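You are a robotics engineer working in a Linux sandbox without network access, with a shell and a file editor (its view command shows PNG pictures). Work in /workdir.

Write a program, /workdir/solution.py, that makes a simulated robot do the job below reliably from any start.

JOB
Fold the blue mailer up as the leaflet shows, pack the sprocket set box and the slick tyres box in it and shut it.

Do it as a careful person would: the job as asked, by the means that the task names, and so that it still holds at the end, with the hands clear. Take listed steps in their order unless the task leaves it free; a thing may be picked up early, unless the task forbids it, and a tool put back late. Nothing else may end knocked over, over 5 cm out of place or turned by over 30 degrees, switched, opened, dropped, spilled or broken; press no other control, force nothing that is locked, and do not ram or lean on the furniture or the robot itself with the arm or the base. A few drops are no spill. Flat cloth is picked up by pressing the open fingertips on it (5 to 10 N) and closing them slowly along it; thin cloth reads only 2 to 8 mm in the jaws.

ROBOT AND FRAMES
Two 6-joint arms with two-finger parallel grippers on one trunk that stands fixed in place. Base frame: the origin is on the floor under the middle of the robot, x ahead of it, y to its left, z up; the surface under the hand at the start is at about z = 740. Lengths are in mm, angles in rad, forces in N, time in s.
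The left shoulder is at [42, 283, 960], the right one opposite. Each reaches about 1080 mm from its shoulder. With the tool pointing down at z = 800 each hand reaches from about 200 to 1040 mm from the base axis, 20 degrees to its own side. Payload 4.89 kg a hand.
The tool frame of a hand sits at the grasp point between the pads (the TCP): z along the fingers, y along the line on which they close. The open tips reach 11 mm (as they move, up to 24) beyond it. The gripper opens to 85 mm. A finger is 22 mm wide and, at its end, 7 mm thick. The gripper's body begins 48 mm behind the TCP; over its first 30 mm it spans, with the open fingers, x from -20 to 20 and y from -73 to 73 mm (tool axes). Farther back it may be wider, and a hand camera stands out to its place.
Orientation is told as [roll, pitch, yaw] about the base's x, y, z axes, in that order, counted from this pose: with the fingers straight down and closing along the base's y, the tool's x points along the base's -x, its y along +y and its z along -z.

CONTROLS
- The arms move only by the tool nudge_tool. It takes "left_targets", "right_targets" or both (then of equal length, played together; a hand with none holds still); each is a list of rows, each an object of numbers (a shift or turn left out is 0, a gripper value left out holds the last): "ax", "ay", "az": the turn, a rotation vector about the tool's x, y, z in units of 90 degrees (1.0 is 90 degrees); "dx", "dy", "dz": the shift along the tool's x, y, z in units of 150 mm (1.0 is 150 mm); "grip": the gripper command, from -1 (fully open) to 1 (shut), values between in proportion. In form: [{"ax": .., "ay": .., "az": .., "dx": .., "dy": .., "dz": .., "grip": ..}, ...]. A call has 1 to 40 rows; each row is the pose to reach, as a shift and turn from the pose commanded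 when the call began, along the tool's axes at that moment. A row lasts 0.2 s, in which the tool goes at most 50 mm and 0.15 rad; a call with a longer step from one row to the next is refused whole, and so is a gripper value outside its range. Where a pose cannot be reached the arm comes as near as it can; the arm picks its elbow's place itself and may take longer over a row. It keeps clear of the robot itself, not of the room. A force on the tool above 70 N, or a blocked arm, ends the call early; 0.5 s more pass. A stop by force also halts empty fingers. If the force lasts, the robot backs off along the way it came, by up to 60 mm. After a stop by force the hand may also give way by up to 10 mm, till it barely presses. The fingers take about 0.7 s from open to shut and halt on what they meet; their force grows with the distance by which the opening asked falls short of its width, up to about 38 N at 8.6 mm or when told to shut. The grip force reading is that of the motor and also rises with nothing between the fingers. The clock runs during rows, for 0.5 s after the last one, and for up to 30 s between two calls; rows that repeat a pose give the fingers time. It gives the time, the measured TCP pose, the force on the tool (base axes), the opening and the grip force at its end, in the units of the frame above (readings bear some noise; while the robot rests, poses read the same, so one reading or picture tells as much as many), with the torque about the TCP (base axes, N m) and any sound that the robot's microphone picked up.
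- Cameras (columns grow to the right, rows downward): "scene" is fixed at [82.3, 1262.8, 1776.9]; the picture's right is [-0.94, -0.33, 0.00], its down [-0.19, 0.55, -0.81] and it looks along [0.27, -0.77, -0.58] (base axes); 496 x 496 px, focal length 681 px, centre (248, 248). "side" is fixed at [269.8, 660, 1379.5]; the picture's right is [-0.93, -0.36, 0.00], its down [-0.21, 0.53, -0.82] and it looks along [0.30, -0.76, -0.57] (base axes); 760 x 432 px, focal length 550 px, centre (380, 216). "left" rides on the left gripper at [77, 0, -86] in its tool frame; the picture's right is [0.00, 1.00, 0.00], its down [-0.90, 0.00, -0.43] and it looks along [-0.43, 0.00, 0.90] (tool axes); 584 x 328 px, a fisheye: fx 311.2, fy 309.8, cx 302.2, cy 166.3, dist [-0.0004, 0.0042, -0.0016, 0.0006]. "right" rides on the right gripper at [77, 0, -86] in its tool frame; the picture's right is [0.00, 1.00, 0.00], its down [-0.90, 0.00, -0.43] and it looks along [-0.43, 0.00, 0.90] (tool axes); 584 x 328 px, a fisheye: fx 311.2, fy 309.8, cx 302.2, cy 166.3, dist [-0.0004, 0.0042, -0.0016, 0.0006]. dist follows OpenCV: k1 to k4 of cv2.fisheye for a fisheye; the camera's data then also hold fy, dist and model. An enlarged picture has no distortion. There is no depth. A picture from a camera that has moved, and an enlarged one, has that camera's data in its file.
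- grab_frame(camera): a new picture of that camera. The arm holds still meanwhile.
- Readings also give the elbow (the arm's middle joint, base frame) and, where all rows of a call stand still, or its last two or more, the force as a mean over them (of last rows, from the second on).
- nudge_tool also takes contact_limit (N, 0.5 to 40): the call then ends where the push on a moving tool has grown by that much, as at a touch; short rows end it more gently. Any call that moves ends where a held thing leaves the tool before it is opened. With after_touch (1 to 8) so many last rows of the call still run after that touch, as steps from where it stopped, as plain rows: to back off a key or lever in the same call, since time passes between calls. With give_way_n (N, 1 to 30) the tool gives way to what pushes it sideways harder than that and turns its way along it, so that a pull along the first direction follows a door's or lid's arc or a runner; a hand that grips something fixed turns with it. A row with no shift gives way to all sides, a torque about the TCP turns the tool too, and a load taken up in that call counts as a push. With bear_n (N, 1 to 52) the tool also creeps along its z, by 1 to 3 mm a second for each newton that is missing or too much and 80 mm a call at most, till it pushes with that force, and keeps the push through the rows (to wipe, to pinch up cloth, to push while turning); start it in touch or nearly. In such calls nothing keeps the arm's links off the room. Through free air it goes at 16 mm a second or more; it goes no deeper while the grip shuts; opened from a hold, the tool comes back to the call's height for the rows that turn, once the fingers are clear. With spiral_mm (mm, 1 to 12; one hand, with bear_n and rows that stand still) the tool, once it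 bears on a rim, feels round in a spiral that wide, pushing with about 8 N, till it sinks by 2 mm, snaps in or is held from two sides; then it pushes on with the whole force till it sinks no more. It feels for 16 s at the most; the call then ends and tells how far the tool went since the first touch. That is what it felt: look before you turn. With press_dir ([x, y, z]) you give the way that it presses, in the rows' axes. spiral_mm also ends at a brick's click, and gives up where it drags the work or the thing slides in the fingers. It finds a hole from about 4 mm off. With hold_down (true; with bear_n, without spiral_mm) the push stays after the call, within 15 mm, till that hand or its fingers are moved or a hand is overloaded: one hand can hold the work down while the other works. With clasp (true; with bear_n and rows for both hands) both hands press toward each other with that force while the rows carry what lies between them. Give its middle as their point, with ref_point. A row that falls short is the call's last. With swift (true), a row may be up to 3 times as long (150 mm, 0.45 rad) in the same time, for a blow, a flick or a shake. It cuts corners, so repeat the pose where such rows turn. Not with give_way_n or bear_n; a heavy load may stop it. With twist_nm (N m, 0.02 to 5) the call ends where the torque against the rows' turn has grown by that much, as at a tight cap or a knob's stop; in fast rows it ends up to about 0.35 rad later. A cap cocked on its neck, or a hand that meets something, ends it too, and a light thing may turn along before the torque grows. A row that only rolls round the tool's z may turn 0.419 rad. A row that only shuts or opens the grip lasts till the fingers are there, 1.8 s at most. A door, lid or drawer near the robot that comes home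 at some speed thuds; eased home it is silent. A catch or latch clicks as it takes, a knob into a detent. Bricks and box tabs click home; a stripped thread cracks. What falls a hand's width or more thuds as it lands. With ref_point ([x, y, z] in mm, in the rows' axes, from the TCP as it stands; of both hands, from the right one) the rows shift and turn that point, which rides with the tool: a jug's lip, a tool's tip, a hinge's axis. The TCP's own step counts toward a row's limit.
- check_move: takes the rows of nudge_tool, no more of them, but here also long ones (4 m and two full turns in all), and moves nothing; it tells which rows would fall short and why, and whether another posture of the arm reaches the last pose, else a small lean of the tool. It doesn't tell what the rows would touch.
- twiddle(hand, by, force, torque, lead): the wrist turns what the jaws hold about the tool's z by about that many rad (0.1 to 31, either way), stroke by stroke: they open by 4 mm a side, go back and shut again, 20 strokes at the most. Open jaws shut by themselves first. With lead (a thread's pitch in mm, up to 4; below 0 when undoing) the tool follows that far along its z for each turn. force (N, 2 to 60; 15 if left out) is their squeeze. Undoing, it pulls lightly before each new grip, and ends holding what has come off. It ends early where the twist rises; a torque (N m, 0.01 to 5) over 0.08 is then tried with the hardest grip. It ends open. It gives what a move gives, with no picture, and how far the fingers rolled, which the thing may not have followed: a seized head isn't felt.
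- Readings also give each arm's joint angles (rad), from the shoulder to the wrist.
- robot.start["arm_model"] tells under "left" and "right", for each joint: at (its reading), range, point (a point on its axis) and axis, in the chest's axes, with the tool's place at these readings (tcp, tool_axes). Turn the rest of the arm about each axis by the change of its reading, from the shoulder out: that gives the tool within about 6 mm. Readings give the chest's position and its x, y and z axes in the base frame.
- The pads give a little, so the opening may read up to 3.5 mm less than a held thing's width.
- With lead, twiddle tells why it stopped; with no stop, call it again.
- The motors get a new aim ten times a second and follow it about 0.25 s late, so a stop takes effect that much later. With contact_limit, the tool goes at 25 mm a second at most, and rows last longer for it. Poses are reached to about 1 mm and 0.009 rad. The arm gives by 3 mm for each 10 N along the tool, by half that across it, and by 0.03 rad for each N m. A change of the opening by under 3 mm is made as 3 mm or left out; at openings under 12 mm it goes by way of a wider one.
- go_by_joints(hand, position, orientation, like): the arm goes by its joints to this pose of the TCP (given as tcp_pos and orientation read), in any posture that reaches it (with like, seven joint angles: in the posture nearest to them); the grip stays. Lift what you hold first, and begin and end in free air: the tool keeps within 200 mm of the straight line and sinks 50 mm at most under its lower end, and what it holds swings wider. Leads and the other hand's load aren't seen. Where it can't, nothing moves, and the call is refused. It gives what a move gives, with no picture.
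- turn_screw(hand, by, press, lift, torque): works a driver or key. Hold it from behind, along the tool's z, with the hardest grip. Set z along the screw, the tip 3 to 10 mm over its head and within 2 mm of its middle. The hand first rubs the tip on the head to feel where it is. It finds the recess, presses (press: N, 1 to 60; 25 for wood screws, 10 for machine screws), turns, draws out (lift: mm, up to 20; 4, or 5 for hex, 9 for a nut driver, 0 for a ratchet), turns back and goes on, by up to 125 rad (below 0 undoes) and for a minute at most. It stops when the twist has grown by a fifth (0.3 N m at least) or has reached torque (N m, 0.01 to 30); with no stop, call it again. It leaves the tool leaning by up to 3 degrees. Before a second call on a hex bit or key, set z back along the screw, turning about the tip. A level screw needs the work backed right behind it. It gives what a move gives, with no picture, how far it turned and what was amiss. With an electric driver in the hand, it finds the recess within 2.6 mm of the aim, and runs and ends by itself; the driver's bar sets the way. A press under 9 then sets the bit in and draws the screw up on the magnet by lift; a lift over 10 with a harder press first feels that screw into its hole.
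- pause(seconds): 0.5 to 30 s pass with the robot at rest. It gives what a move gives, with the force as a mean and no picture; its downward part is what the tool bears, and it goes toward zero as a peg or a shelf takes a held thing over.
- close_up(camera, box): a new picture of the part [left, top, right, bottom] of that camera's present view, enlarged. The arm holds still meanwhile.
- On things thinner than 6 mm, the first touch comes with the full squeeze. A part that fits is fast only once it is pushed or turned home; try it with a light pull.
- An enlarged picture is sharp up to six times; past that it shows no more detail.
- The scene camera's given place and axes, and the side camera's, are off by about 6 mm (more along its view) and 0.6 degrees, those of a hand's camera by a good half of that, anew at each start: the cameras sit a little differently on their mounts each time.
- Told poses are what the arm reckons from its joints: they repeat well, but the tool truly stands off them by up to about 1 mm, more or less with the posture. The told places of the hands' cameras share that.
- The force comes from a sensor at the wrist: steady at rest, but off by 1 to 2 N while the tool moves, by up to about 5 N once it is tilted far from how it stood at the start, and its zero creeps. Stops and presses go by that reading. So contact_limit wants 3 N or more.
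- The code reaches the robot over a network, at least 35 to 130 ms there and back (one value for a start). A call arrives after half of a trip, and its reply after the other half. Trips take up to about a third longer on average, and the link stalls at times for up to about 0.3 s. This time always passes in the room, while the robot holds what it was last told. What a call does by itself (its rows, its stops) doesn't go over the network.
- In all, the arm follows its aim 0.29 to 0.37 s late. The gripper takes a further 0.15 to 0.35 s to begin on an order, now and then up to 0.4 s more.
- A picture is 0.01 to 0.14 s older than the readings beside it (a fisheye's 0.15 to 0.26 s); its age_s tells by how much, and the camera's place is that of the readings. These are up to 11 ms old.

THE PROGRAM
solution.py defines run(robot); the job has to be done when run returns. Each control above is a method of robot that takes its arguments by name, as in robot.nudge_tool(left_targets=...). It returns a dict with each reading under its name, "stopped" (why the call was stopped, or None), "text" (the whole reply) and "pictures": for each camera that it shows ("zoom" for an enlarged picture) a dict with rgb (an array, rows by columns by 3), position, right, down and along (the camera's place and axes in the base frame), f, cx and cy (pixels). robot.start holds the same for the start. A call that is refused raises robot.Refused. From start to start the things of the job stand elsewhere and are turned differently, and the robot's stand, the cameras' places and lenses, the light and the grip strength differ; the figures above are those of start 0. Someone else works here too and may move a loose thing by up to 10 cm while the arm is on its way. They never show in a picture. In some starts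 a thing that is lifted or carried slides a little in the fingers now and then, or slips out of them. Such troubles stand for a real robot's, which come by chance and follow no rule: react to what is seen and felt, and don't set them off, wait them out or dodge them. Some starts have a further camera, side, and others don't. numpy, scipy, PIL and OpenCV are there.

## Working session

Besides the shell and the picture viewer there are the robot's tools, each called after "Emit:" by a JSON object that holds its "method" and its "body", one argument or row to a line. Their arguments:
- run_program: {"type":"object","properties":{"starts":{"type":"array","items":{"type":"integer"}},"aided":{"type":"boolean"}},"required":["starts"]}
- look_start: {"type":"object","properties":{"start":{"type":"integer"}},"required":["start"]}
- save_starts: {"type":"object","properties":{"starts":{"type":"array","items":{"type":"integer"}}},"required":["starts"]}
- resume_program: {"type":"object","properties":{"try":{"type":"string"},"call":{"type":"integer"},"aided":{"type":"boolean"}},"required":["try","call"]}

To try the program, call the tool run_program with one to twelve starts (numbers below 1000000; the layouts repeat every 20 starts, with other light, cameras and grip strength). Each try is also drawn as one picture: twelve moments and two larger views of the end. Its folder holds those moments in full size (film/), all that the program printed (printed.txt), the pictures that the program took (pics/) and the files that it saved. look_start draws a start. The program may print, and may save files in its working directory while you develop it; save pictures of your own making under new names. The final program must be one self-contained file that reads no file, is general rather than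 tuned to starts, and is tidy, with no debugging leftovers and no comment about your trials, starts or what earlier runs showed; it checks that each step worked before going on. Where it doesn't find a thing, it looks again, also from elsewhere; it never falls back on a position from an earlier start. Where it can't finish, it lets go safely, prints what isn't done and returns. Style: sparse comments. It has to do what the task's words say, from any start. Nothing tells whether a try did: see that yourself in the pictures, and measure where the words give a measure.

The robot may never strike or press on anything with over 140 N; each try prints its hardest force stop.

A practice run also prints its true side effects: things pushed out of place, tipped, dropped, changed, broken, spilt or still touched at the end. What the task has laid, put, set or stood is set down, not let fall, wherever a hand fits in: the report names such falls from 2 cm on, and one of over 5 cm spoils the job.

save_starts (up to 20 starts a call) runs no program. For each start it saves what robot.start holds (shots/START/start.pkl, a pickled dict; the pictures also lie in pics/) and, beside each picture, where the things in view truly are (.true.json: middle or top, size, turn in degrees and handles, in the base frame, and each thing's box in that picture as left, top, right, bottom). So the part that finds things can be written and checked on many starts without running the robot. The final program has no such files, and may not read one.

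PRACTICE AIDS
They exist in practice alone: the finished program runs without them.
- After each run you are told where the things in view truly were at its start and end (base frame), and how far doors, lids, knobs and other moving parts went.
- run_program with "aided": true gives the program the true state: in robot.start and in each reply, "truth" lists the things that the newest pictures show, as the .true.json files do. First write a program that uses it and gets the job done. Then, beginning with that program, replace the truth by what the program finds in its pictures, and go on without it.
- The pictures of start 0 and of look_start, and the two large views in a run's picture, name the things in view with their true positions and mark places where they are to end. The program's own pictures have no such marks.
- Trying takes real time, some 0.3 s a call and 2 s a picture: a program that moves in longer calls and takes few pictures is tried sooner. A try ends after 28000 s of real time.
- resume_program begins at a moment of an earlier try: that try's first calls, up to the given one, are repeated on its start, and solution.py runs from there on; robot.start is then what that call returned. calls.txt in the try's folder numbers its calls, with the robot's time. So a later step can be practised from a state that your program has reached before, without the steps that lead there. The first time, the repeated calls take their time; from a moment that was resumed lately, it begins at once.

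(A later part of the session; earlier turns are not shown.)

Emit:
{"method": "run_program", "body": {
  "starts": [412,433,454,475,496,517,538,559,565,581,602,623]
}}

```text
start 412: the program ran to its end; ended at 556 s after 250 calls; force stops 0; side effects: none; picture: runs/043_start412/film.png
truly, at the start (base frame, mm): blue mailer middle [386.0, 12.0, 741.0], turned -40.0 degrees; sprocket set box middle [469.0, 325.0, 749.0], turned -51.0 degrees; blue mailer inside top [389.0, 15.0, 743.0], turned -40.0 degrees; slick tyres box middle [455.0, -304.0, 749.0], turned 134.0 degrees; blue mailer right inner wall middle [527.0, -106.0, 741.0], turned to -0.0 degrees (shut 90.0, open 0.0); blue mailer tuck flap middle [542.0, 198.0, 741.0], turned to -0.0 degrees (shut 90.0, open 0.0); blue mailer right wall top middle [501.0, -84.0, 741.0], turned to -0.0 degrees (shut 90.0, open 0.0); blue mailer lid middle [492.0, 138.0, 741.0], turned to -0.0 degrees (shut 90.0, open 0.0); blue mailer left lid wing middle [419.0, 199.0, 741.0], turned to 0.0 degrees (shut 90.0, open 0.0); mailer leaflet middle [868.0, -37.0, 873.0], turned -85.0 degrees; blue mailer right outer wall middle [475.0, -62.0, 741.0], turned to -0.0 degrees (shut 90.0, open 0.0); blue mailer right lid wing middle [565.0, 77.0, 741.0], turned to 0.0 degrees (shut 90.0, open 0.0); blue mailer back wall middle [440.0, 76.0, 741.0], turned to -0.0 degrees (shut 90.0, open 0.0); blue mailer left back ear middle [360.0, 140.0, 741.0], turned to 0.0 degrees (shut 90.0, open 0.0); blue mailer right back ear middle [517.0, 9.0, 741.0], turned to 0.0 degrees (shut 90.0, open 0.0); blue mailer right front ear middle [413.0, -117.0, 741.0], turned to -0.0 degrees (shut 90.0, open 0.0)
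truly, at the end (base frame, mm): blue mailer middle [416.0, 25.0, 741.0], turned -91.0 degrees; sprocket set box middle [425.0, -10.0, 752.0], turned -1.0 degrees; blue mailer inside top [420.0, 25.0, 743.0], turned -91.0 degrees; slick tyres box middle [424.0, 60.0, 752.0], turned 180.0 degrees; blue mailer left wall top middle [418.0, 105.0, 804.0], turned to 94.2 degrees (shut 90.0, open 0.0); blue mailer right wall top middle [414.0, -55.0, 804.0], turned to 94.0 degrees (shut 90.0, open 0.0); blue mailer left back ear middle [446.0, 104.0, 771.0], turned to 89.5 degrees (shut 90.0, open 0.0); blue mailer left outer wall middle [418.0, 108.0, 773.0], turned to 89.6 degrees (shut 90.0, open 0.0); blue mailer right back ear middle [442.0, -56.0, 771.0], turned to 89.5 degrees (shut 90.0, open 0.0); blue mailer left lid wing middle [419.0, 95.0, 779.0], turned to 94.1 degrees (shut 90.0, open 0.0); blue mailer right outer wall middle [414.0, -59.0, 773.0], turned to 89.6 degrees (shut 90.0, open 0.0); blue mailer right lid wing middle [415.0, -46.0, 779.0], turned to 93.6 degrees (shut 90.0, open 0.0); blue mailer left inner wall middle [418.0, 101.0, 773.0], turned to 85.2 degrees (shut 90.0, open 0.0); blue mailer right inner wall middle [414.0, -52.0, 773.0], turned to 85.4 degrees (shut 90.0, open 0.0); blue mailer left front ear middle [388.0, 106.0, 772.0], turned to 89.4 degrees (shut 90.0, open 0.0); blue mailer right front ear middle [384.0, -54.0, 772.0], turned to 89.4 degrees (shut 90.0, open 0.0)
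truly, parts that move: blue mailer right inner wall turns from 90 (shut) to 0 (open) degrees: -0 at the start, -0 to 108.9 on the way, 85.4 at the end; blue mailer tuck flap turns from 90 (shut) to 0 (open) degrees: -0 at the start, -0 to 120.9 on the way, 88.2 at the end; blue mailer right wall top turns from 90 (shut) to 0 (open) degrees: -0 at the start, -1.4 to 97.5 on the way, 94 at the end; blue mailer lid turns from 90 (shut) to 0 (open) degrees: -0 at the start, -5.1 to 91.5 on the way, 91.4 at the end; blue mailer left lid wing turns from 90 (shut) to 0 (open) degrees: 0 at the start, 0 to 162.2 on the way, 94.1 at the end; blue mailer right outer wall turns from 90 (shut) to 0 (open) degrees: -0 at the start, -0 to 90.4 on the way, 89.6 at the end; blue mailer right lid wing turns from 90 (shut) to 0 (open) degrees: 0 at the start, -0.1 to 161.1 on the way, 93.6 at the end; blue mailer back wall turns from 90 (shut) to 0 (open) degrees: -0 at the start, -0 to 145.4 on the way, 89.4 at the end
The mailer is folded, packed and shut.

start 433: the program ran to its end; ended at 548 s after 258 calls; force stops 0; side effects: none; picture: runs/043_start433/film.png
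truly, at the start (base frame, mm): blue mailer middle [451.0, -15.0, 741.0], turned -83.0 degrees; sprocket set box middle [577.0, 275.0, 749.0], turned 129.0 degrees; blue mailer inside top [455.0, -14.0, 743.0], turned -83.0 degrees; slick tyres box middle [509.0, -392.0, 749.0], turned 1.0 degrees; blue mailer right inner wall middle [474.0, -197.0, 741.0], turned to -0.0 degrees (shut 90.0, open 0.0); blue mailer left lid wing middle [602.0, 100.0, 741.0], turned to 0.0 degrees (shut 90.0, open 0.0); blue mailer right wall top middle [469.0, -163.0, 741.0], turned to -0.0 degrees (shut 90.0, open 0.0); blue mailer left back ear middle [519.0, 97.0, 741.0], turned to 0.0 degrees (shut 90.0, open 0.0); blue mailer right back ear middle [544.0, -106.0, 741.0], turned to 0.0 degrees (shut 90.0, open 0.0); blue mailer right lid wing middle [626.0, -88.0, 741.0], turned to 0.0 degrees (shut 90.0, open 0.0); blue mailer right outer wall middle [465.0, -129.0, 741.0], turned to -0.0 degrees (shut 90.0, open 0.0); blue mailer left inner wall middle [428.0, 168.0, 741.0], turned to -0.0 degrees (shut 90.0, open 0.0); blue mailer tuck flap middle [691.0, 16.0, 741.0], turned to -0.0 degrees (shut 90.0, open 0.0); blue mailer left wall top middle [432.0, 134.0, 741.0], turned to -0.0 degrees (shut 90.0, open 0.0); blue mailer lid middle [614.0, 6.0, 741.0], turned to -0.0 degrees (shut 90.0, open 0.0); blue mailer left outer wall middle [436.0, 99.0, 741.0], turned to -0.0 degrees (shut 90.0, open 0.0)
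truly, at the end (base frame, mm): blue mailer middle [436.0, -16.0, 741.0], turned -88.0 degrees; sprocket set box middle [448.0, -52.0, 752.0], turned -178.0 degrees; blue mailer inside top [440.0, -16.0, 743.0], turned -88.0 degrees; slick tyres box middle [442.0, 18.0, 752.0], turned 3.0 degrees; blue mailer right wall top middle [439.0, -96.0, 804.0], turned to 94.0 degrees (shut 90.0, open 0.0); blue mailer left wall top middle [433.0, 64.0, 804.0], turned to 93.6 degrees (shut 90.0, open 0.0); blue mailer left back ear middle [461.0, 65.0, 771.0], turned to 89.5 degrees (shut 90.0, open 0.0); blue mailer right outer wall middle [439.0, -99.0, 773.0], turned to 89.6 degrees (shut 90.0, open 0.0); blue mailer right back ear middle [467.0, -95.0, 771.0], turned to 89.5 degrees (shut 90.0, open 0.0); blue mailer left outer wall middle [432.0, 68.0, 773.0], turned to 89.6 degrees (shut 90.0, open 0.0); blue mailer right lid wing middle [440.0, -86.0, 779.0], turned to 94.2 degrees (shut 90.0, open 0.0); blue mailer left lid wing middle [434.0, 55.0, 779.0], turned to 94.0 degrees (shut 90.0, open 0.0); blue mailer right inner wall middle [439.0, -92.0, 773.0], turned to 85.3 degrees (shut 90.0, open 0.0); blue mailer left inner wall middle [433.0, 60.0, 773.0], turned to 85.7 degrees (shut 90.0, open 0.0); blue mailer right front ear middle [410.0, -97.0, 772.0], turned to 89.6 degrees (shut 90.0, open 0.0); blue mailer left front ear middle [403.0, 63.0, 772.0], turned to 89.4 degrees (shut 90.0, open 0.0)
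truly, parts that move: blue mailer right inner wall turns from 90 (shut) to 0 (open) degrees: -0 at the start, -0 to 110 on the way, 85.3 at the end; blue mailer left lid wing turns from 90 (shut) to 0 (open) degrees: 0 at the start, -0.4 to 161.5 on the way, 94 at the end; blue mailer right wall top turns from 90 (shut) to 0 (open) degrees: -0 at the start, -1.6 to 97.7 on the way, 94 at the end; blue mailer left back ear turns from 90 (shut) to 0 (open) degrees: 0 at the start, -19.8 to 153.8 on the way, 89.5 at the end; blue mailer right back ear turns from 90 (shut) to 0 (open) degrees: 0 at the start, -19.8 to 157.4 on the way, 89.5 at the end; blue mailer right lid wing turns from 90 (shut) to 0 (open) degrees: 0 at the start, 0 to 162.3 on the way, 94.2 at the end; blue mailer right outer wall turns from 90 (shut) to 0 (open) degrees: -0 at the start, -0 to 90.4 on the way, 89.6 at the end; blue mailer left inner wall turns from 90 (shut) to 0 (open) degrees: -0 at the start, -0 to 108.6 on the way, 85.7 at the end
The mailer is folded, packed and shut.

start 454: the program ran to its end; ended at 539 s after 254 calls; force stops 0; side effects: none; picture: runs/043_start454/film.png
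truly, at the start (base frame, mm): blue mailer middle [660.0, -9.0, 741.0], turned -126.0 degrees; sprocket set box middle [658.0, 381.0, 749.0], turned 101.0 degrees; blue mailer inside top [663.0, -11.0, 743.0], turned -126.0 degrees; slick tyres box middle [697.0, -295.0, 749.0], turned 74.0 degrees; blue mailer left front ear middle [654.0, 122.0, 741.0], turned to -0.0 degrees (shut 90.0, open 0.0); blue mailer front wall middle [593.0, 39.0, 741.0], turned to 0.0 degrees (shut 90.0, open 0.0); blue mailer right inner wall middle [552.0, -158.0, 741.0], turned to -0.0 degrees (shut 90.0, open 0.0); blue mailer right back ear middle [666.0, -140.0, 741.0], turned to 0.0 degrees (shut 90.0, open 0.0); blue mailer right wall top middle [572.0, -130.0, 741.0], turned to -0.0 degrees (shut 90.0, open 0.0); blue mailer right lid wing middle [737.0, -182.0, 741.0], turned to 0.0 degrees (shut 90.0, open 0.0); blue mailer left outer wall middle [728.0, 84.0, 741.0], turned to -0.0 degrees (shut 90.0, open 0.0); blue mailer right front ear middle [534.0, -44.0, 741.0], turned to -0.0 degrees (shut 90.0, open 0.0); blue mailer left wall top middle [748.0, 112.0, 741.0], turned to -0.0 degrees (shut 90.0, open 0.0); blue mailer right outer wall middle [593.0, -102.0, 741.0], turned to -0.0 degrees (shut 90.0, open 0.0); blue mailer left inner wall middle [768.0, 140.0, 741.0], turned to -0.0 degrees (shut 90.0, open 0.0); blue mailer lid middle [793.0, -106.0, 741.0], turned to -0.0 degrees (shut 90.0, open 0.0)
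truly, at the end (base frame, mm): blue mailer middle [627.0, 5.0, 741.0], turned -90.0 degrees; sprocket set box middle [638.0, -31.0, 752.0], turned 180.0 degrees; blue mailer inside top [631.0, 5.0, 743.0], turned -90.0 degrees; slick tyres box middle [635.0, 39.0, 752.0], turned 0.0 degrees; blue mailer right wall top middle [627.0, -75.0, 804.0], turned to 93.2 degrees (shut 90.0, open 0.0); blue mailer left wall top middle [628.0, 85.0, 804.0], turned to 94.0 degrees (shut 90.0, open 0.0); blue mailer right back ear middle [655.0, -75.0, 771.0], turned to 89.5 degrees (shut 90.0, open 0.0); blue mailer left back ear middle [656.0, 85.0, 771.0], turned to 89.5 degrees (shut 90.0, open 0.0); blue mailer right outer wall middle [627.0, -79.0, 773.0], turned to 89.6 degrees (shut 90.0, open 0.0); blue mailer left outer wall middle [628.0, 89.0, 773.0], turned to 89.6 degrees (shut 90.0, open 0.0); blue mailer right lid wing middle [628.0, -66.0, 779.0], turned to 93.1 degrees (shut 90.0, open 0.0); blue mailer left lid wing middle [629.0, 76.0, 779.0], turned to 93.1 degrees (shut 90.0, open 0.0); blue mailer right inner wall middle [627.0, -71.0, 773.0], turned to 86.1 degrees (shut 90.0, open 0.0); blue mailer left inner wall middle [628.0, 81.0, 773.0], turned to 85.3 degrees (shut 90.0, open 0.0); blue mailer left front ear middle [598.0, 85.0, 772.0], turned to 89.7 degrees (shut 90.0, open 0.0); blue mailer right front ear middle [598.0, -75.0, 772.0], turned to 89.4 degrees (shut 90.0, open 0.0)
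truly, parts that move: blue mailer left front ear turns from 90 (shut) to 0 (open) degrees: -0 at the start, -36.6 to 159.7 on the way, 89.7 at the end; blue mailer front wall turns from 90 (shut) to 0 (open) degrees: 0 at the start, 0 to 149.1 on the way, 89.3 at the end; blue mailer right inner wall turns from 90 (shut) to 0 (open) degrees: -0 at the start, -0 to 110.5 on the way, 86.1 at the end; blue mailer right back ear turns from 90 (shut) to 0 (open) degrees: 0 at the start, -20.6 to 153.4 on the way, 89.5 at the end; blue mailer right wall top turns from 90 (shut) to 0 (open) degrees: -0 at the start, -0 to 98.4 on the way, 93.2 at the end; blue mailer right lid wing turns from 90 (shut) to 0 (open) degrees: 0 at the start, -0.4 to 159.7 on the way, 93.1 at the end; blue mailer left outer wall turns from 90 (shut) to 0 (open) degrees: -0 at the start, -0.1 to 90.5 on the way, 89.6 at the end; blue mailer right front ear turns from 90 (shut) to 0 (open) degrees: -0 at the start, -36.6 to 158.6 on the way, 89.4 at the end
The mailer is folded, packed and shut.

start 475: the program ran to its end; ended at 541 s after 250 calls; force stops 0; side effects: none; picture: runs/043_start475/film.png
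truly, at the start (base frame, mm): blue mailer middle [438.0, 1.0, 741.0], turned 146.0 degrees; sprocket set box middle [528.0, 299.0, 749.0], turned 174.0 degrees; blue mailer inside top [436.0, -3.0, 743.0], turned 146.0 degrees; slick tyres box middle [517.0, -342.0, 749.0], turned 87.0 degrees; blue mailer front wall middle [484.0, 69.0, 741.0], turned to 0.0 degrees (shut 90.0, open 0.0); blue mailer right front ear middle [399.0, 125.0, 741.0], turned to -0.0 degrees (shut 90.0, open 0.0); blue mailer left front ear middle [569.0, 11.0, 741.0], turned to -0.0 degrees (shut 90.0, open 0.0); blue mailer right outer wall middle [343.0, 65.0, 741.0], turned to -0.0 degrees (shut 90.0, open 0.0); blue mailer left outer wall middle [533.0, -64.0, 741.0], turned to -0.0 degrees (shut 90.0, open 0.0); blue mailer right wall top middle [314.0, 84.0, 741.0], turned to -0.0 degrees (shut 90.0, open 0.0); blue mailer left wall top middle [562.0, -83.0, 741.0], turned to -0.0 degrees (shut 90.0, open 0.0); blue mailer right inner wall middle [286.0, 103.0, 741.0], turned to -0.0 degrees (shut 90.0, open 0.0); blue mailer back wall middle [392.0, -68.0, 741.0], turned to -0.0 degrees (shut 90.0, open 0.0); blue mailer left inner wall middle [590.0, -102.0, 741.0], turned to -0.0 degrees (shut 90.0, open 0.0); mailer leaflet middle [858.0, 59.0, 873.0], turned -109.0 degrees; blue mailer right back ear middle [307.0, -10.0, 741.0], turned to 0.0 degrees (shut 90.0, open 0.0)
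truly, at the end (base frame, mm): blue mailer middle [421.0, 2.0, 741.0], turned -93.0 degrees; sprocket set box middle [429.0, -35.0, 752.0], turned 180.0 degrees; blue mailer inside top [425.0, 2.0, 743.0], turned -93.0 degrees; slick tyres box middle [430.0, 35.0, 752.0], turned -1.0 degrees; blue mailer left wall top middle [425.0, 82.0, 804.0], turned to 94.0 degrees (shut 90.0, open 0.0); blue mailer right wall top middle [417.0, -78.0, 804.0], turned to 92.9 degrees (shut 90.0, open 0.0); blue mailer left outer wall middle [425.0, 85.0, 773.0], turned to 89.6 degrees (shut 90.0, open 0.0); blue mailer right back ear middle [446.0, -79.0, 771.0], turned to 89.5 degrees (shut 90.0, open 0.0); blue mailer left back ear middle [453.0, 81.0, 771.0], turned to 89.9 degrees (shut 90.0, open 0.0); blue mailer left lid wing middle [426.0, 72.0, 779.0], turned to 94.0 degrees (shut 90.0, open 0.0); blue mailer right outer wall middle [417.0, -81.0, 773.0], turned to 89.6 degrees (shut 90.0, open 0.0); blue mailer right lid wing middle [419.0, -69.0, 779.0], turned to 93.0 degrees (shut 90.0, open 0.0); blue mailer left inner wall middle [425.0, 78.0, 773.0], turned to 85.3 degrees (shut 90.0, open 0.0); blue mailer right inner wall middle [418.0, -74.0, 774.0], turned to 86.4 degrees (shut 90.0, open 0.0); blue mailer left front ear middle [396.0, 83.0, 772.0], turned to 89.7 degrees (shut 90.0, open 0.0); blue mailer right front ear middle [388.0, -77.0, 772.0], turned to 89.4 degrees (shut 90.0, open 0.0)
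truly, parts that move: blue mailer front wall turns from 90 (shut) to 0 (open) degrees: 0 at the start, 0 to 153.3 on the way, 89.2 at the end; blue mailer right front ear turns from 90 (shut) to 0 (open) degrees: -0 at the start, -52.4 to 158.1 on the way, 89.4 at the end; blue mailer left front ear turns from 90 (shut) to 0 (open) degrees: -0 at the start, -52.4 to 157.1 on the way, 89.7 at the end; blue mailer right outer wall turns from 90 (shut) to 0 (open) degrees: -0 at the start, -0 to 90.4 on the way, 89.6 at the end; blue mailer left outer wall turns from 90 (shut) to 0 (open) degrees: -0 at the start, -0 to 90.4 on the way, 89.6 at the end; blue mailer right wall top turns from 90 (shut) to 0 (open) degrees: -0 at the start, -0 to 98.4 on the way, 92.9 at the end; blue mailer left wall top turns from 90 (shut) to 0 (open) degrees: -0 at the start, -1.5 to 96.6 on the way, 94 at the end; blue mailer right inner wall turns from 90 (shut) to 0 (open) degrees: -0 at the start, -0 to 109.3 on the way, 86.4 at the end
The mailer is folded, packed and shut.

start 496: the program ran to its end; ended at 556 s after 260 calls; force stops 0; side effects: none; picture: runs/043_start496/film.png
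truly, at the start (base frame, mm): blue mailer middle [510.0, -154.0, 741.0], turned -76.0 degrees; sprocket set box middle [642.0, 159.0, 749.0], turned -155.0 degrees; blue mailer inside top [514.0, -153.0, 743.0], turned -76.0 degrees; slick tyres box middle [620.0, -434.0, 749.0], turned 158.0 degrees; blue mailer right inner wall middle [553.0, -333.0, 741.0], turned to -0.0 degrees (shut 90.0, open 0.0); blue mailer right wall top middle [545.0, -300.0, 741.0], turned to -0.0 degrees (shut 90.0, open 0.0); blue mailer right front ear middle [455.0, -273.0, 741.0], turned to -0.0 degrees (shut 90.0, open 0.0); blue mailer right outer wall middle [537.0, -266.0, 741.0], turned to -0.0 degrees (shut 90.0, open 0.0); blue mailer left inner wall middle [467.0, 25.0, 741.0], turned to -0.0 degrees (shut 90.0, open 0.0); blue mailer left wall top middle [475.0, -8.0, 741.0], turned to -0.0 degrees (shut 90.0, open 0.0); blue mailer left back ear middle [565.0, -35.0, 741.0], turned to 0.0 degrees (shut 90.0, open 0.0); blue mailer left lid wing middle [648.0, -23.0, 741.0], turned to 0.0 degrees (shut 90.0, open 0.0); blue mailer left outer wall middle [483.0, -42.0, 741.0], turned to -0.0 degrees (shut 90.0, open 0.0); blue mailer right back ear middle [613.0, -235.0, 741.0], turned to 0.0 degrees (shut 90.0, open 0.0); blue mailer left front ear middle [407.0, -73.0, 741.0], turned to -0.0 degrees (shut 90.0, open 0.0); blue mailer back wall middle [591.0, -135.0, 741.0], turned to -0.0 degrees (shut 90.0, open 0.0)
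truly, at the end (base frame, mm): blue mailer middle [495.0, -130.0, 741.0], turned -88.0 degrees; sprocket set box middle [506.0, -164.0, 752.0], turned -178.0 degrees; blue mailer inside top [499.0, -130.0, 743.0], turned -88.0 degrees; slick tyres box middle [501.0, -94.0, 752.0], turned -178.0 degrees; blue mailer right wall top middle [497.0, -211.0, 804.0], turned to 93.9 degrees (shut 90.0, open 0.0); blue mailer left wall top middle [493.0, -50.0, 804.0], turned to 93.3 degrees (shut 90.0, open 0.0); blue mailer left back ear middle [521.0, -49.0, 771.0], turned to 89.5 degrees (shut 90.0, open 0.0); blue mailer right outer wall middle [497.0, -214.0, 773.0], turned to 89.6 degrees (shut 90.0, open 0.0); blue mailer right back ear middle [526.0, -209.0, 771.0], turned to 89.8 degrees (shut 90.0, open 0.0); blue mailer left outer wall middle [492.0, -47.0, 773.0], turned to 89.6 degrees (shut 90.0, open 0.0); blue mailer right lid wing middle [498.0, -201.0, 779.0], turned to 93.5 degrees (shut 90.0, open 0.0); blue mailer left lid wing middle [494.0, -59.0, 779.0], turned to 92.7 degrees (shut 90.0, open 0.0); blue mailer right inner wall middle [497.0, -207.0, 773.0], turned to 85.5 degrees (shut 90.0, open 0.0); blue mailer left inner wall middle [493.0, -54.0, 773.0], turned to 86.0 degrees (shut 90.0, open 0.0); blue mailer right front ear middle [468.0, -211.0, 772.0], turned to 89.9 degrees (shut 90.0, open 0.0); blue mailer left front ear middle [463.0, -51.0, 772.0], turned to 89.4 degrees (shut 90.0, open 0.0)
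truly, parts that move: blue mailer right inner wall turns from 90 (shut) to 0 (open) degrees: -0 at the start, -0 to 109.8 on the way, 85.5 at the end; blue mailer right wall top turns from 90 (shut) to 0 (open) degrees: -0 at the start, -1.5 to 97.8 on the way, 93.9 at the end; blue mailer right front ear turns from 90 (shut) to 0 (open) degrees: -0 at the start, -39.2 to 160.7 on the way, 89.9 at the end; blue mailer right outer wall turns from 90 (shut) to 0 (open) degrees: -0 at the start, -0 to 90.5 on the way, 89.6 at the end; blue mailer left inner wall turns from 90 (shut) to 0 (open) degrees: -0 at the start, -0 to 109.9 on the way, 86 at the end; blue mailer left wall top turns from 90 (shut) to 0 (open) degrees: -0 at the start, -0 to 98.2 on the way, 93.3 at the end; blue mailer left back ear turns from 90 (shut) to 0 (open) degrees: 0 at the start, -15.7 to 151.4 on the way, 89.5 at the end; blue mailer left lid wing turns from 90 (shut) to 0 (open) degrees: 0 at the start, 0 to 159.7 on the way, 92.7 at the end
The mailer is folded, packed and shut.

start 517: the program ran to its end; ended at 530 s after 250 calls; force stops 0; side effects: none; picture: runs/043_start517/film.png
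truly, at the start (base frame, mm): blue mailer middle [445.0, -4.0, 741.0], turned 29.0 degrees; sprocket set box middle [534.0, 258.0, 749.0], turned 166.0 degrees; blue mailer inside top [443.0, -1.0, 743.0], turned 29.0 degrees; slick tyres box middle [531.0, -262.0, 749.0], turned 33.0 degrees; blue mailer right lid wing middle [450.0, 186.0, 741.0], turned to 0.0 degrees (shut 90.0, open 0.0); blue mailer right back ear middle [496.0, 117.0, 741.0], turned to 0.0 degrees (shut 90.0, open 0.0); blue mailer right inner wall middle [606.0, 84.0, 741.0], turned to -0.0 degrees (shut 90.0, open 0.0); blue mailer right wall top middle [577.0, 68.0, 741.0], turned to -0.0 degrees (shut 90.0, open 0.0); blue mailer right outer wall middle [546.0, 51.0, 741.0], turned to -0.0 degrees (shut 90.0, open 0.0); mailer leaflet middle [835.0, 94.0, 873.0], turned -78.0 degrees; blue mailer lid middle [366.0, 140.0, 741.0], turned to -0.0 degrees (shut 90.0, open 0.0); blue mailer tuck flap middle [329.0, 208.0, 741.0], turned to -0.0 degrees (shut 90.0, open 0.0); blue mailer back wall middle [405.0, 69.0, 741.0], turned to -0.0 degrees (shut 90.0, open 0.0); blue mailer right front ear middle [574.0, -26.0, 741.0], turned to -0.0 degrees (shut 90.0, open 0.0); blue mailer front wall middle [485.0, -77.0, 741.0], turned to 0.0 degrees (shut 90.0, open 0.0); blue mailer left lid wing middle [283.0, 94.0, 741.0], turned to 0.0 degrees (shut 90.0, open 0.0)
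truly, at the end (base frame, mm): blue mailer middle [435.0, 3.0, 741.0], turned -90.0 degrees; sprocket set box middle [445.0, -31.0, 752.0], turned 179.0 degrees; blue mailer inside top [439.0, 3.0, 743.0], turned -90.0 degrees; slick tyres box middle [442.0, 39.0, 752.0], turned 1.0 degrees; blue mailer left wall top middle [435.0, 83.0, 804.0], turned to 93.4 degrees (shut 90.0, open 0.0); blue mailer right wall top middle [435.0, -77.0, 804.0], turned to 94.0 degrees (shut 90.0, open 0.0); blue mailer left back ear middle [463.0, 83.0, 771.0], turned to 89.5 degrees (shut 90.0, open 0.0); blue mailer right back ear middle [463.0, -77.0, 771.0], turned to 89.9 degrees (shut 90.0, open 0.0); blue mailer left outer wall middle [435.0, 87.0, 773.0], turned to 89.6 degrees (shut 90.0, open 0.0); blue mailer right outer wall middle [435.0, -80.0, 773.0], turned to 89.6 degrees (shut 90.0, open 0.0); blue mailer left lid wing middle [437.0, 74.0, 779.0], turned to 93.3 degrees (shut 90.0, open 0.0); blue mailer right lid wing middle [436.0, -67.0, 779.0], turned to 93.8 degrees (shut 90.0, open 0.0); blue mailer left inner wall middle [435.0, 80.0, 773.0], turned to 85.9 degrees (shut 90.0, open 0.0); blue mailer right inner wall middle [435.0, -73.0, 773.0], turned to 85.3 degrees (shut 90.0, open 0.0); blue mailer left front ear middle [406.0, 83.0, 772.0], turned to 89.4 degrees (shut 90.0, open 0.0); blue mailer right front ear middle [406.0, -77.0, 772.0], turned to 89.9 degrees (shut 90.0, open 0.0)
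truly, parts that move: blue mailer right lid wing turns from 90 (shut) to 0 (open) degrees: 0 at the start, -0.1 to 162 on the way, 93.8 at the end; blue mailer right back ear turns from 90 (shut) to 0 (open) degrees: 0 at the start, -19.6 to 160.1 on the way, 89.9 at the end; blue mailer right inner wall turns from 90 (shut) to 0 (open) degrees: -0 at the start, -0 to 108.9 on the way, 85.3 at the end; blue mailer right wall top turns from 90 (shut) to 0 (open) degrees: -0 at the start, -1 to 98.4 on the way, 94 at the end; blue mailer right outer wall turns from 90 (shut) to 0 (open) degrees: -0 at the start, -0.1 to 90.5 on the way, 89.6 at the end; blue mailer lid turns from 90 (shut) to 0 (open) degrees: -0 at the start, -5 to 91.5 on the way, 91.4 at the end; blue mailer tuck flap turns from 90 (shut) to 0 (open) degrees: -0 at the start, -0 to 125.4 on the way, 88.2 at the end; blue mailer back wall turns from 90 (shut) to 0 (open) degrees: -0 at the start, -0 to 145.1 on the way, 89.4 at the end
The mailer is folded, packed and shut.

start 538: the program ran to its end; ended at 545 s after 250 calls; force stops 0; side effects: none; picture: runs/043_start538/film.png
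truly, at the start (base frame, mm): blue mailer middle [580.0, -79.0, 741.0], turned -115.0 degrees; sprocket set box middle [688.0, 229.0, 749.0], turned -171.0 degrees; blue mailer inside top [584.0, -81.0, 743.0], turned -115.0 degrees; slick tyres box middle [638.0, -399.0, 749.0], turned -169.0 degrees; blue mailer right lid wing middle [689.0, -234.0, 741.0], turned to 0.0 degrees (shut 90.0, open 0.0); blue mailer right back ear middle [611.0, -207.0, 741.0], turned to 0.0 degrees (shut 90.0, open 0.0); blue mailer right inner wall middle [503.0, -246.0, 741.0], turned to -0.0 degrees (shut 90.0, open 0.0); blue mailer right wall top middle [517.0, -215.0, 741.0], turned to -0.0 degrees (shut 90.0, open 0.0); blue mailer left inner wall middle [657.0, 88.0, 741.0], turned to -0.0 degrees (shut 90.0, open 0.0); blue mailer right outer wall middle [532.0, -184.0, 741.0], turned to -0.0 degrees (shut 90.0, open 0.0); blue mailer left front ear middle [549.0, 48.0, 741.0], turned to -0.0 degrees (shut 90.0, open 0.0); blue mailer lid middle [729.0, -148.0, 741.0], turned to -0.0 degrees (shut 90.0, open 0.0); blue mailer left wall top middle [643.0, 57.0, 741.0], turned to -0.0 degrees (shut 90.0, open 0.0); blue mailer tuck flap middle [800.0, -181.0, 741.0], turned to -0.0 degrees (shut 90.0, open 0.0); blue mailer back wall middle [655.0, -114.0, 741.0], turned to -0.0 degrees (shut 90.0, open 0.0); blue mailer left outer wall middle [628.0, 25.0, 741.0], turned to -0.0 degrees (shut 90.0, open 0.0)
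truly, at the end (base frame, mm): blue mailer middle [579.0, -54.0, 741.0], turned -91.0 degrees; sprocket set box middle [587.0, -89.0, 752.0], turned 179.0 degrees; blue mailer inside top [583.0, -54.0, 743.0], turned -91.0 degrees; slick tyres box middle [586.0, -19.0, 752.0], turned -179.0 degrees; blue mailer right wall top middle [578.0, -134.0, 804.0], turned to 93.6 degrees (shut 90.0, open 0.0); blue mailer left wall top middle [580.0, 27.0, 804.0], turned to 93.8 degrees (shut 90.0, open 0.0); blue mailer right back ear middle [606.0, -134.0, 771.0], turned to 89.5 degrees (shut 90.0, open 0.0); blue mailer right outer wall middle [578.0, -137.0, 773.0], turned to 89.6 degrees (shut 90.0, open 0.0); blue mailer left back ear middle [609.0, 26.0, 771.0], turned to 90.0 degrees (shut 90.0, open 0.0); blue mailer left outer wall middle [580.0, 30.0, 773.0], turned to 89.6 degrees (shut 90.0, open 0.0); blue mailer right lid wing middle [579.0, -124.0, 779.0], turned to 93.2 degrees (shut 90.0, open 0.0); blue mailer left lid wing middle [582.0, 17.0, 779.0], turned to 94.1 degrees (shut 90.0, open 0.0); blue mailer right inner wall middle [578.0, -130.0, 773.0], turned to 85.7 degrees (shut 90.0, open 0.0); blue mailer left inner wall middle [580.0, 23.0, 773.0], turned to 85.5 degrees (shut 90.0, open 0.0); blue mailer left front ear middle [551.0, 27.0, 772.0], turned to 89.7 degrees (shut 90.0, open 0.0); blue mailer right front ear middle [549.0, -133.0, 772.0], turned to 89.4 degrees (shut 90.0, open 0.0)
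truly, parts that move: blue mailer right lid wing turns from 90 (shut) to 0 (open) degrees: 0 at the start, -0.4 to 160.8 on the way, 93.2 at the end; blue mailer right back ear turns from 90 (shut) to 0 (open) degrees: 0 at the start, -19.2 to 150.4 on the way, 89.5 at the end; blue mailer right inner wall turns from 90 (shut) to 0 (open) degrees: -0 at the start, -0 to 109.7 on the way, 85.7 at the end; blue mailer right wall top turns from 90 (shut) to 0 (open) degrees: -0 at the start, -0 to 99.1 on the way, 93.6 at the end; blue mailer left inner wall turns from 90 (shut) to 0 (open) degrees: -0 at the start, -0 to 109.8 on the way, 85.5 at the end; blue mailer right outer wall turns from 90 (shut) to 0 (open) degrees: -0 at the start, -0 to 90.4 on the way, 89.6 at the end; blue mailer left front ear turns from 90 (shut) to 0 (open) degrees: -0 at the start, -41.8 to 158 on the way, 89.7 at the end; blue mailer lid turns from 90 (shut) to 0 (open) degrees: -0 at the start, -5 to 91.5 on the way, 91.4 at the end
The mailer is folded, packed and shut.

start 559: the program ran to its end; ended at 533 s after 250 calls; force stops 0; side effects: none; picture: runs/043_start559/film.png
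truly, at the start (base frame, mm): blue mailer middle [593.0, -15.0, 741.0], turned -77.0 degrees; sprocket set box middle [591.0, 337.0, 749.0], turned 44.0 degrees; blue mailer inside top [597.0, -14.0, 743.0], turned -77.0 degrees; slick tyres box middle [663.0, -271.0, 749.0], turned 165.0 degrees; blue mailer left inner wall middle [552.0, 164.0, 741.0], turned to -0.0 degrees (shut 90.0, open 0.0); blue mailer left wall top middle [560.0, 131.0, 741.0], turned to -0.0 degrees (shut 90.0, open 0.0); blue mailer right inner wall middle [634.0, -194.0, 741.0], turned to -0.0 degrees (shut 90.0, open 0.0); blue mailer left back ear middle [650.0, 103.0, 741.0], turned to 0.0 degrees (shut 90.0, open 0.0); blue mailer left outer wall middle [568.0, 97.0, 741.0], turned to -0.0 degrees (shut 90.0, open 0.0); blue mailer right wall top middle [626.0, -161.0, 741.0], turned to -0.0 degrees (shut 90.0, open 0.0); blue mailer left lid wing middle [732.0, 114.0, 741.0], turned to 0.0 degrees (shut 90.0, open 0.0); blue mailer right outer wall middle [618.0, -127.0, 741.0], turned to -0.0 degrees (shut 90.0, open 0.0); blue mailer right back ear middle [695.0, -97.0, 741.0], turned to 0.0 degrees (shut 90.0, open 0.0); blue mailer left front ear middle [491.0, 67.0, 741.0], turned to -0.0 degrees (shut 90.0, open 0.0); blue mailer right front ear middle [536.0, -133.0, 741.0], turned to -0.0 degrees (shut 90.0, open 0.0); blue mailer right lid wing middle [774.0, -71.0, 741.0], turned to 0.0 degrees (shut 90.0, open 0.0)
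truly, at the end (base frame, mm): blue mailer middle [534.0, 7.0, 741.0], turned -90.0 degrees; sprocket set box middle [545.0, -29.0, 752.0], turned 0.0 degrees; blue mailer inside top [538.0, 7.0, 743.0], turned -90.0 degrees; slick tyres box middle [542.0, 42.0, 752.0], turned -180.0 degrees; blue mailer left wall top middle [535.0, 87.0, 804.0], turned to 93.3 degrees (shut 90.0, open 0.0); blue mailer right wall top middle [534.0, -73.0, 804.0], turned to 93.2 degrees (shut 90.0, open 0.0); blue mailer left back ear middle [563.0, 87.0, 771.0], turned to 89.5 degrees (shut 90.0, open 0.0); blue mailer left outer wall middle [535.0, 90.0, 773.0], turned to 89.6 degrees (shut 90.0, open 0.0); blue mailer left lid wing middle [536.0, 78.0, 779.0], turned to 93.2 degrees (shut 90.0, open 0.0); blue mailer right back ear middle [562.0, -73.0, 771.0], turned to 89.5 degrees (shut 90.0, open 0.0); blue mailer right outer wall middle [534.0, -77.0, 773.0], turned to 89.6 degrees (shut 90.0, open 0.0); blue mailer left inner wall middle [535.0, 83.0, 773.0], turned to 86.0 degrees (shut 90.0, open 0.0); blue mailer right lid wing middle [536.0, -64.0, 779.0], turned to 93.9 degrees (shut 90.0, open 0.0); blue mailer right inner wall middle [534.0, -70.0, 773.0], turned to 86.1 degrees (shut 90.0, open 0.0); blue mailer left front ear middle [505.0, 87.0, 772.0], turned to 89.4 degrees (shut 90.0, open 0.0); blue mailer right front ear middle [505.0, -73.0, 772.0], turned to 89.5 degrees (shut 90.0, open 0.0)
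truly, parts that move: blue mailer left inner wall turns from 90 (shut) to 0 (open) degrees: -0 at the start, -0 to 110.9 on the way, 86 at the end; blue mailer left wall top turns from 90 (shut) to 0 (open) degrees: -0 at the start, -0 to 98.4 on the way, 93.3 at the end; blue mailer right inner wall turns from 90 (shut) to 0 (open) degrees: -0 at the start, -0 to 109.1 on the way, 86.1 at the end; blue mailer left back ear turns from 90 (shut) to 0 (open) degrees: 0 at the start, -18 to 153.6 on the way, 89.5 at the end; blue mailer left outer wall turns from 90 (shut) to 0 (open) degrees: -0 at the start, -0 to 90.4 on the way, 89.6 at the end; blue mailer right wall top turns from 90 (shut) to 0 (open) degrees: -0 at the start, -1.3 to 97.7 on the way, 93.2 at the end; blue mailer left lid wing turns from 90 (shut) to 0 (open) degrees: 0 at the start, -0.5 to 160.6 on the way, 93.2 at the end; blue mailer right outer wall turns from 90 (shut) to 0 (open) degrees: -0 at the start, -0 to 90.4 on the way, 89.6 at the end
The mailer is folded, packed and shut.

start 565: the program ran to its end; ended at 543 s after 259 calls; force stops 0; side effects: none; picture: runs/043_start565/film.png
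truly, at the start (base frame, mm): blue mailer middle [534.0, 90.0, 741.0], turned -112.0 degrees; sprocket set box middle [636.0, 382.0, 749.0], turned -43.0 degrees; blue mailer inside top [538.0, 89.0, 743.0], turned -112.0 degrees; slick tyres box middle [626.0, -325.0, 749.0], turned 13.0 degrees; blue mailer right lid wing middle [650.0, -60.0, 741.0], turned to 0.0 degrees (shut 90.0, open 0.0); blue mailer right back ear middle [571.0, -36.0, 741.0], turned to 0.0 degrees (shut 90.0, open 0.0); blue mailer left inner wall middle [603.0, 260.0, 741.0], turned to -0.0 degrees (shut 90.0, open 0.0); blue mailer right inner wall middle [465.0, -80.0, 741.0], turned to -0.0 degrees (shut 90.0, open 0.0); blue mailer right wall top middle [478.0, -49.0, 741.0], turned to -0.0 degrees (shut 90.0, open 0.0); blue mailer right outer wall middle [491.0, -16.0, 741.0], turned to -0.0 degrees (shut 90.0, open 0.0); blue mailer left wall top middle [591.0, 229.0, 741.0], turned to -0.0 degrees (shut 90.0, open 0.0); blue mailer lid middle [686.0, 28.0, 741.0], turned to -0.0 degrees (shut 90.0, open 0.0); blue mailer back wall middle [611.0, 59.0, 741.0], turned to -0.0 degrees (shut 90.0, open 0.0); blue mailer left outer wall middle [577.0, 197.0, 741.0], turned to -0.0 degrees (shut 90.0, open 0.0); blue mailer tuck flap middle [758.0, -1.0, 741.0], turned to -0.0 degrees (shut 90.0, open 0.0); blue mailer left front ear middle [497.0, 216.0, 741.0], turned to -0.0 degrees (shut 90.0, open 0.0)
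truly, at the end (base frame, mm): blue mailer middle [530.0, 0.0, 741.0], turned -91.0 degrees; sprocket set box middle [539.0, -35.0, 752.0], turned -1.0 degrees; blue mailer inside top [534.0, 0.0, 743.0], turned -91.0 degrees; slick tyres box middle [537.0, 35.0, 752.0], turned 0.0 degrees; blue mailer right wall top middle [528.0, -80.0, 804.0], turned to 94.0 degrees (shut 90.0, open 0.0); blue mailer left wall top middle [531.0, 80.0, 804.0], turned to 93.7 degrees (shut 90.0, open 0.0); blue mailer right back ear middle [557.0, -80.0, 771.0], turned to 89.5 degrees (shut 90.0, open 0.0); blue mailer right outer wall middle [528.0, -84.0, 773.0], turned to 89.6 degrees (shut 90.0, open 0.0); blue mailer right lid wing middle [530.0, -71.0, 779.0], turned to 93.3 degrees (shut 90.0, open 0.0); blue mailer left back ear middle [559.0, 80.0, 771.0], turned to 89.6 degrees (shut 90.0, open 0.0); blue mailer left outer wall middle [531.0, 84.0, 773.0], turned to 89.6 degrees (shut 90.0, open 0.0); blue mailer left lid wing middle [532.0, 71.0, 779.0], turned to 93.4 degrees (shut 90.0, open 0.0); blue mailer right inner wall middle [529.0, -76.0, 773.0], turned to 85.4 degrees (shut 90.0, open 0.0); blue mailer left inner wall middle [531.0, 76.0, 773.0], turned to 85.6 degrees (shut 90.0, open 0.0); blue mailer right front ear middle [499.0, -80.0, 772.0], turned to 89.4 degrees (shut 90.0, open 0.0); blue mailer left front ear middle [501.0, 80.0, 772.0], turned to 89.7 degrees (shut 90.0, open 0.0)
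truly, parts that move: blue mailer right lid wing turns from 90 (shut) to 0 (open) degrees: 0 at the start, -0.4 to 161 on the way, 93.3 at the end; blue mailer right back ear turns from 90 (shut) to 0 (open) degrees: 0 at the start, -16.7 to 152.6 on the way, 89.5 at the end; blue mailer left inner wall turns from 90 (shut) to 0 (open) degrees: -0 at the start, -0 to 111 on the way, 85.6 at the end; blue mailer right inner wall turns from 90 (shut) to 0 (open) degrees: -0 at the start, -0 to 109.6 on the way, 85.4 at the end; blue mailer right wall top turns from 90 (shut) to 0 (open) degrees: -0 at the start, -0 to 98.5 on the way, 94 at the end; blue mailer right outer wall turns from 90 (shut) to 0 (open) degrees: -0 at the start, -0 to 90.4 on the way, 89.6 at the end; blue mailer left wall top turns from 90 (shut) to 0 (open) degrees: -0 at the start, -1.6 to 97 on the way, 93.7 at the end; blue mailer lid turns from 90 (shut) to 0 (open) degrees: -0 at the start, -5 to 91.5 on the way, 91.4 at the end
The mailer is folded, packed and shut.

start 581: the program ran to its end; ended at 539 s after 247 calls; force stops 0; side effects: none; picture: runs/043_start581/film.png
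truly, at the start (base frame, mm): blue mailer middle [550.0, -61.0, 741.0], turned -54.0 degrees; sprocket set box middle [548.0, 304.0, 749.0], turned 30.0 degrees; blue mailer inside top [553.0, -59.0, 743.0], turned -54.0 degrees; slick tyres box middle [570.0, -358.0, 749.0], turned -126.0 degrees; blue mailer right front ear middle [544.0, -192.0, 741.0], turned to -0.0 degrees (shut 90.0, open 0.0); blue mailer right wall top middle [638.0, -182.0, 741.0], turned to -0.0 degrees (shut 90.0, open 0.0); blue mailer right inner wall middle [658.0, -209.0, 741.0], turned to -0.0 degrees (shut 90.0, open 0.0); blue mailer right outer wall middle [618.0, -154.0, 741.0], turned to -0.0 degrees (shut 90.0, open 0.0); blue mailer front wall middle [483.0, -110.0, 741.0], turned to 0.0 degrees (shut 90.0, open 0.0); blue mailer right back ear middle [676.0, -96.0, 741.0], turned to 0.0 degrees (shut 90.0, open 0.0); blue mailer left back ear middle [555.0, 70.0, 741.0], turned to 0.0 degrees (shut 90.0, open 0.0); blue mailer back wall middle [617.0, -12.0, 741.0], turned to -0.0 degrees (shut 90.0, open 0.0); blue mailer left lid wing middle [627.0, 113.0, 741.0], turned to 0.0 degrees (shut 90.0, open 0.0); blue mailer left inner wall middle [442.0, 88.0, 741.0], turned to -0.0 degrees (shut 90.0, open 0.0); blue mailer left wall top middle [462.0, 60.0, 741.0], turned to -0.0 degrees (shut 90.0, open 0.0); blue mailer left outer wall middle [482.0, 32.0, 741.0], turned to -0.0 degrees (shut 90.0, open 0.0)
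truly, at the end (base frame, mm): blue mailer middle [506.0, -52.0, 741.0], turned -89.0 degrees; sprocket set box middle [517.0, -87.0, 752.0], turned 1.0 degrees; blue mailer inside top [510.0, -52.0, 743.0], turned -89.0 degrees; slick tyres box middle [513.0, -16.0, 752.0], turned -179.0 degrees; blue mailer right wall top middle [507.0, -132.0, 804.0], turned to 94.0 degrees (shut 90.0, open 0.0); blue mailer left wall top middle [505.0, 28.0, 804.0], turned to 93.8 degrees (shut 90.0, open 0.0); blue mailer right back ear middle [536.0, -131.0, 771.0], turned to 89.6 degrees (shut 90.0, open 0.0); blue mailer left back ear middle [533.0, 29.0, 771.0], turned to 89.5 degrees (shut 90.0, open 0.0); blue mailer right outer wall middle [508.0, -135.0, 773.0], turned to 89.6 degrees (shut 90.0, open 0.0); blue mailer left outer wall middle [505.0, 32.0, 773.0], turned to 89.6 degrees (shut 90.0, open 0.0); blue mailer right lid wing middle [509.0, -122.0, 779.0], turned to 93.5 degrees (shut 90.0, open 0.0); blue mailer left lid wing middle [507.0, 19.0, 779.0], turned to 93.7 degrees (shut 90.0, open 0.0); blue mailer right inner wall middle [507.0, -128.0, 773.0], turned to 85.3 degrees (shut 90.0, open 0.0); blue mailer left inner wall middle [505.0, 25.0, 773.0], turned to 85.5 degrees (shut 90.0, open 0.0); blue mailer right front ear middle [478.0, -132.0, 772.0], turned to 89.7 degrees (shut 90.0, open 0.0); blue mailer left front ear middle [476.0, 28.0, 772.0], turned to 89.4 degrees (shut 90.0, open 0.0)
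truly, parts that move: blue mailer right front ear turns from 90 (shut) to 0 (open) degrees: -0 at the start, -42.9 to 157.8 on the way, 89.7 at the end; blue mailer right wall top turns from 90 (shut) to 0 (open) degrees: -0 at the start, -1.3 to 96.5 on the way, 94 at the end; blue mailer right inner wall turns from 90 (shut) to 0 (open) degrees: -0 at the start, -0 to 108.7 on the way, 85.3 at the end; blue mailer right outer wall turns from 90 (shut) to 0 (open) degrees: -0 at the start, -0.1 to 90.4 on the way, 89.6 at the end; blue mailer front wall turns from 90 (shut) to 0 (open) degrees: 0 at the start, 0 to 150.7 on the way, 89.2 at the end; blue mailer right back ear turns from 90 (shut) to 0 (open) degrees: 0 at the start, -19.8 to 159.4 on the way, 89.6 at the end; blue mailer left back ear turns from 90 (shut) to 0 (open) degrees: 0 at the start, -19.8 to 149.7 on the way, 89.5 at the end; blue mailer back wall turns from 90 (shut) to 0 (open) degrees: -0 at the start, -0 to 145.2 on the way, 89.4 at the end
The mailer is folded, packed and shut.

start 602: the program ran to its end; ended at 545 s after 250 calls; force stops 0; side effects: none; picture: runs/043_start602/film.png
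truly, at the start (base frame, mm): blue mailer middle [433.0, -8.0, 741.0], turned -147.0 degrees; sprocket set box middle [470.0, 252.0, 749.0], turned 11.0 degrees; blue mailer inside top [435.0, -11.0, 743.0], turned -147.0 degrees; slick tyres box middle [507.0, -419.0, 749.0], turned 58.0 degrees; blue mailer tuck flap middle [563.0, -212.0, 741.0], turned to -0.0 degrees (shut 90.0, open 0.0); blue mailer left inner wall middle [588.0, 91.0, 741.0], turned to -0.0 degrees (shut 90.0, open 0.0); blue mailer left wall top middle [559.0, 73.0, 741.0], turned to -0.0 degrees (shut 90.0, open 0.0); blue mailer right lid wing middle [441.0, -198.0, 741.0], turned to 0.0 degrees (shut 90.0, open 0.0); blue mailer left outer wall middle [530.0, 54.0, 741.0], turned to -0.0 degrees (shut 90.0, open 0.0); blue mailer left front ear middle [475.0, 116.0, 741.0], turned to -0.0 degrees (shut 90.0, open 0.0); blue mailer lid middle [521.0, -147.0, 741.0], turned to -0.0 degrees (shut 90.0, open 0.0); mailer leaflet middle [864.0, 0.0, 873.0], turned -108.0 degrees; blue mailer left back ear middle [563.0, -21.0, 741.0], turned to 0.0 degrees (shut 90.0, open 0.0); blue mailer left lid wing middle [601.0, -95.0, 741.0], turned to 0.0 degrees (shut 90.0, open 0.0); blue mailer right back ear middle [390.0, -132.0, 741.0], turned to 0.0 degrees (shut 90.0, open 0.0); blue mailer back wall middle [478.0, -78.0, 741.0], turned to -0.0 degrees (shut 90.0, open 0.0)
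truly, at the end (base frame, mm): blue mailer middle [416.0, -23.0, 741.0], turned -91.0 degrees; sprocket set box middle [426.0, -61.0, 752.0], turned 0.0 degrees; blue mailer inside top [420.0, -23.0, 743.0], turned -91.0 degrees; slick tyres box middle [424.0, 10.0, 752.0], turned 0.0 degrees; blue mailer left wall top middle [417.0, 57.0, 804.0], turned to 94.0 degrees (shut 90.0, open 0.0); blue mailer right wall top middle [416.0, -104.0, 804.0], turned to 93.2 degrees (shut 90.0, open 0.0); blue mailer left back ear middle [446.0, 56.0, 771.0], turned to 90.0 degrees (shut 90.0, open 0.0); blue mailer right back ear middle [444.0, -104.0, 771.0], turned to 89.5 degrees (shut 90.0, open 0.0); blue mailer left outer wall middle [417.0, 60.0, 773.0], turned to 89.6 degrees (shut 90.0, open 0.0); blue mailer right outer wall middle [416.0, -107.0, 773.0], turned to 89.6 degrees (shut 90.0, open 0.0); blue mailer left lid wing middle [419.0, 47.0, 779.0], turned to 92.6 degrees (shut 90.0, open 0.0); blue mailer right lid wing middle [417.0, -94.0, 779.0], turned to 92.4 degrees (shut 90.0, open 0.0); blue mailer left inner wall middle [417.0, 53.0, 773.0], turned to 85.3 degrees (shut 90.0, open 0.0); blue mailer right inner wall middle [416.0, -100.0, 773.0], turned to 86.1 degrees (shut 90.0, open 0.0); blue mailer left front ear middle [388.0, 57.0, 772.0], turned to 89.9 degrees (shut 90.0, open 0.0); blue mailer right front ear middle [386.0, -103.0, 772.0], turned to 89.4 degrees (shut 90.0, open 0.0)
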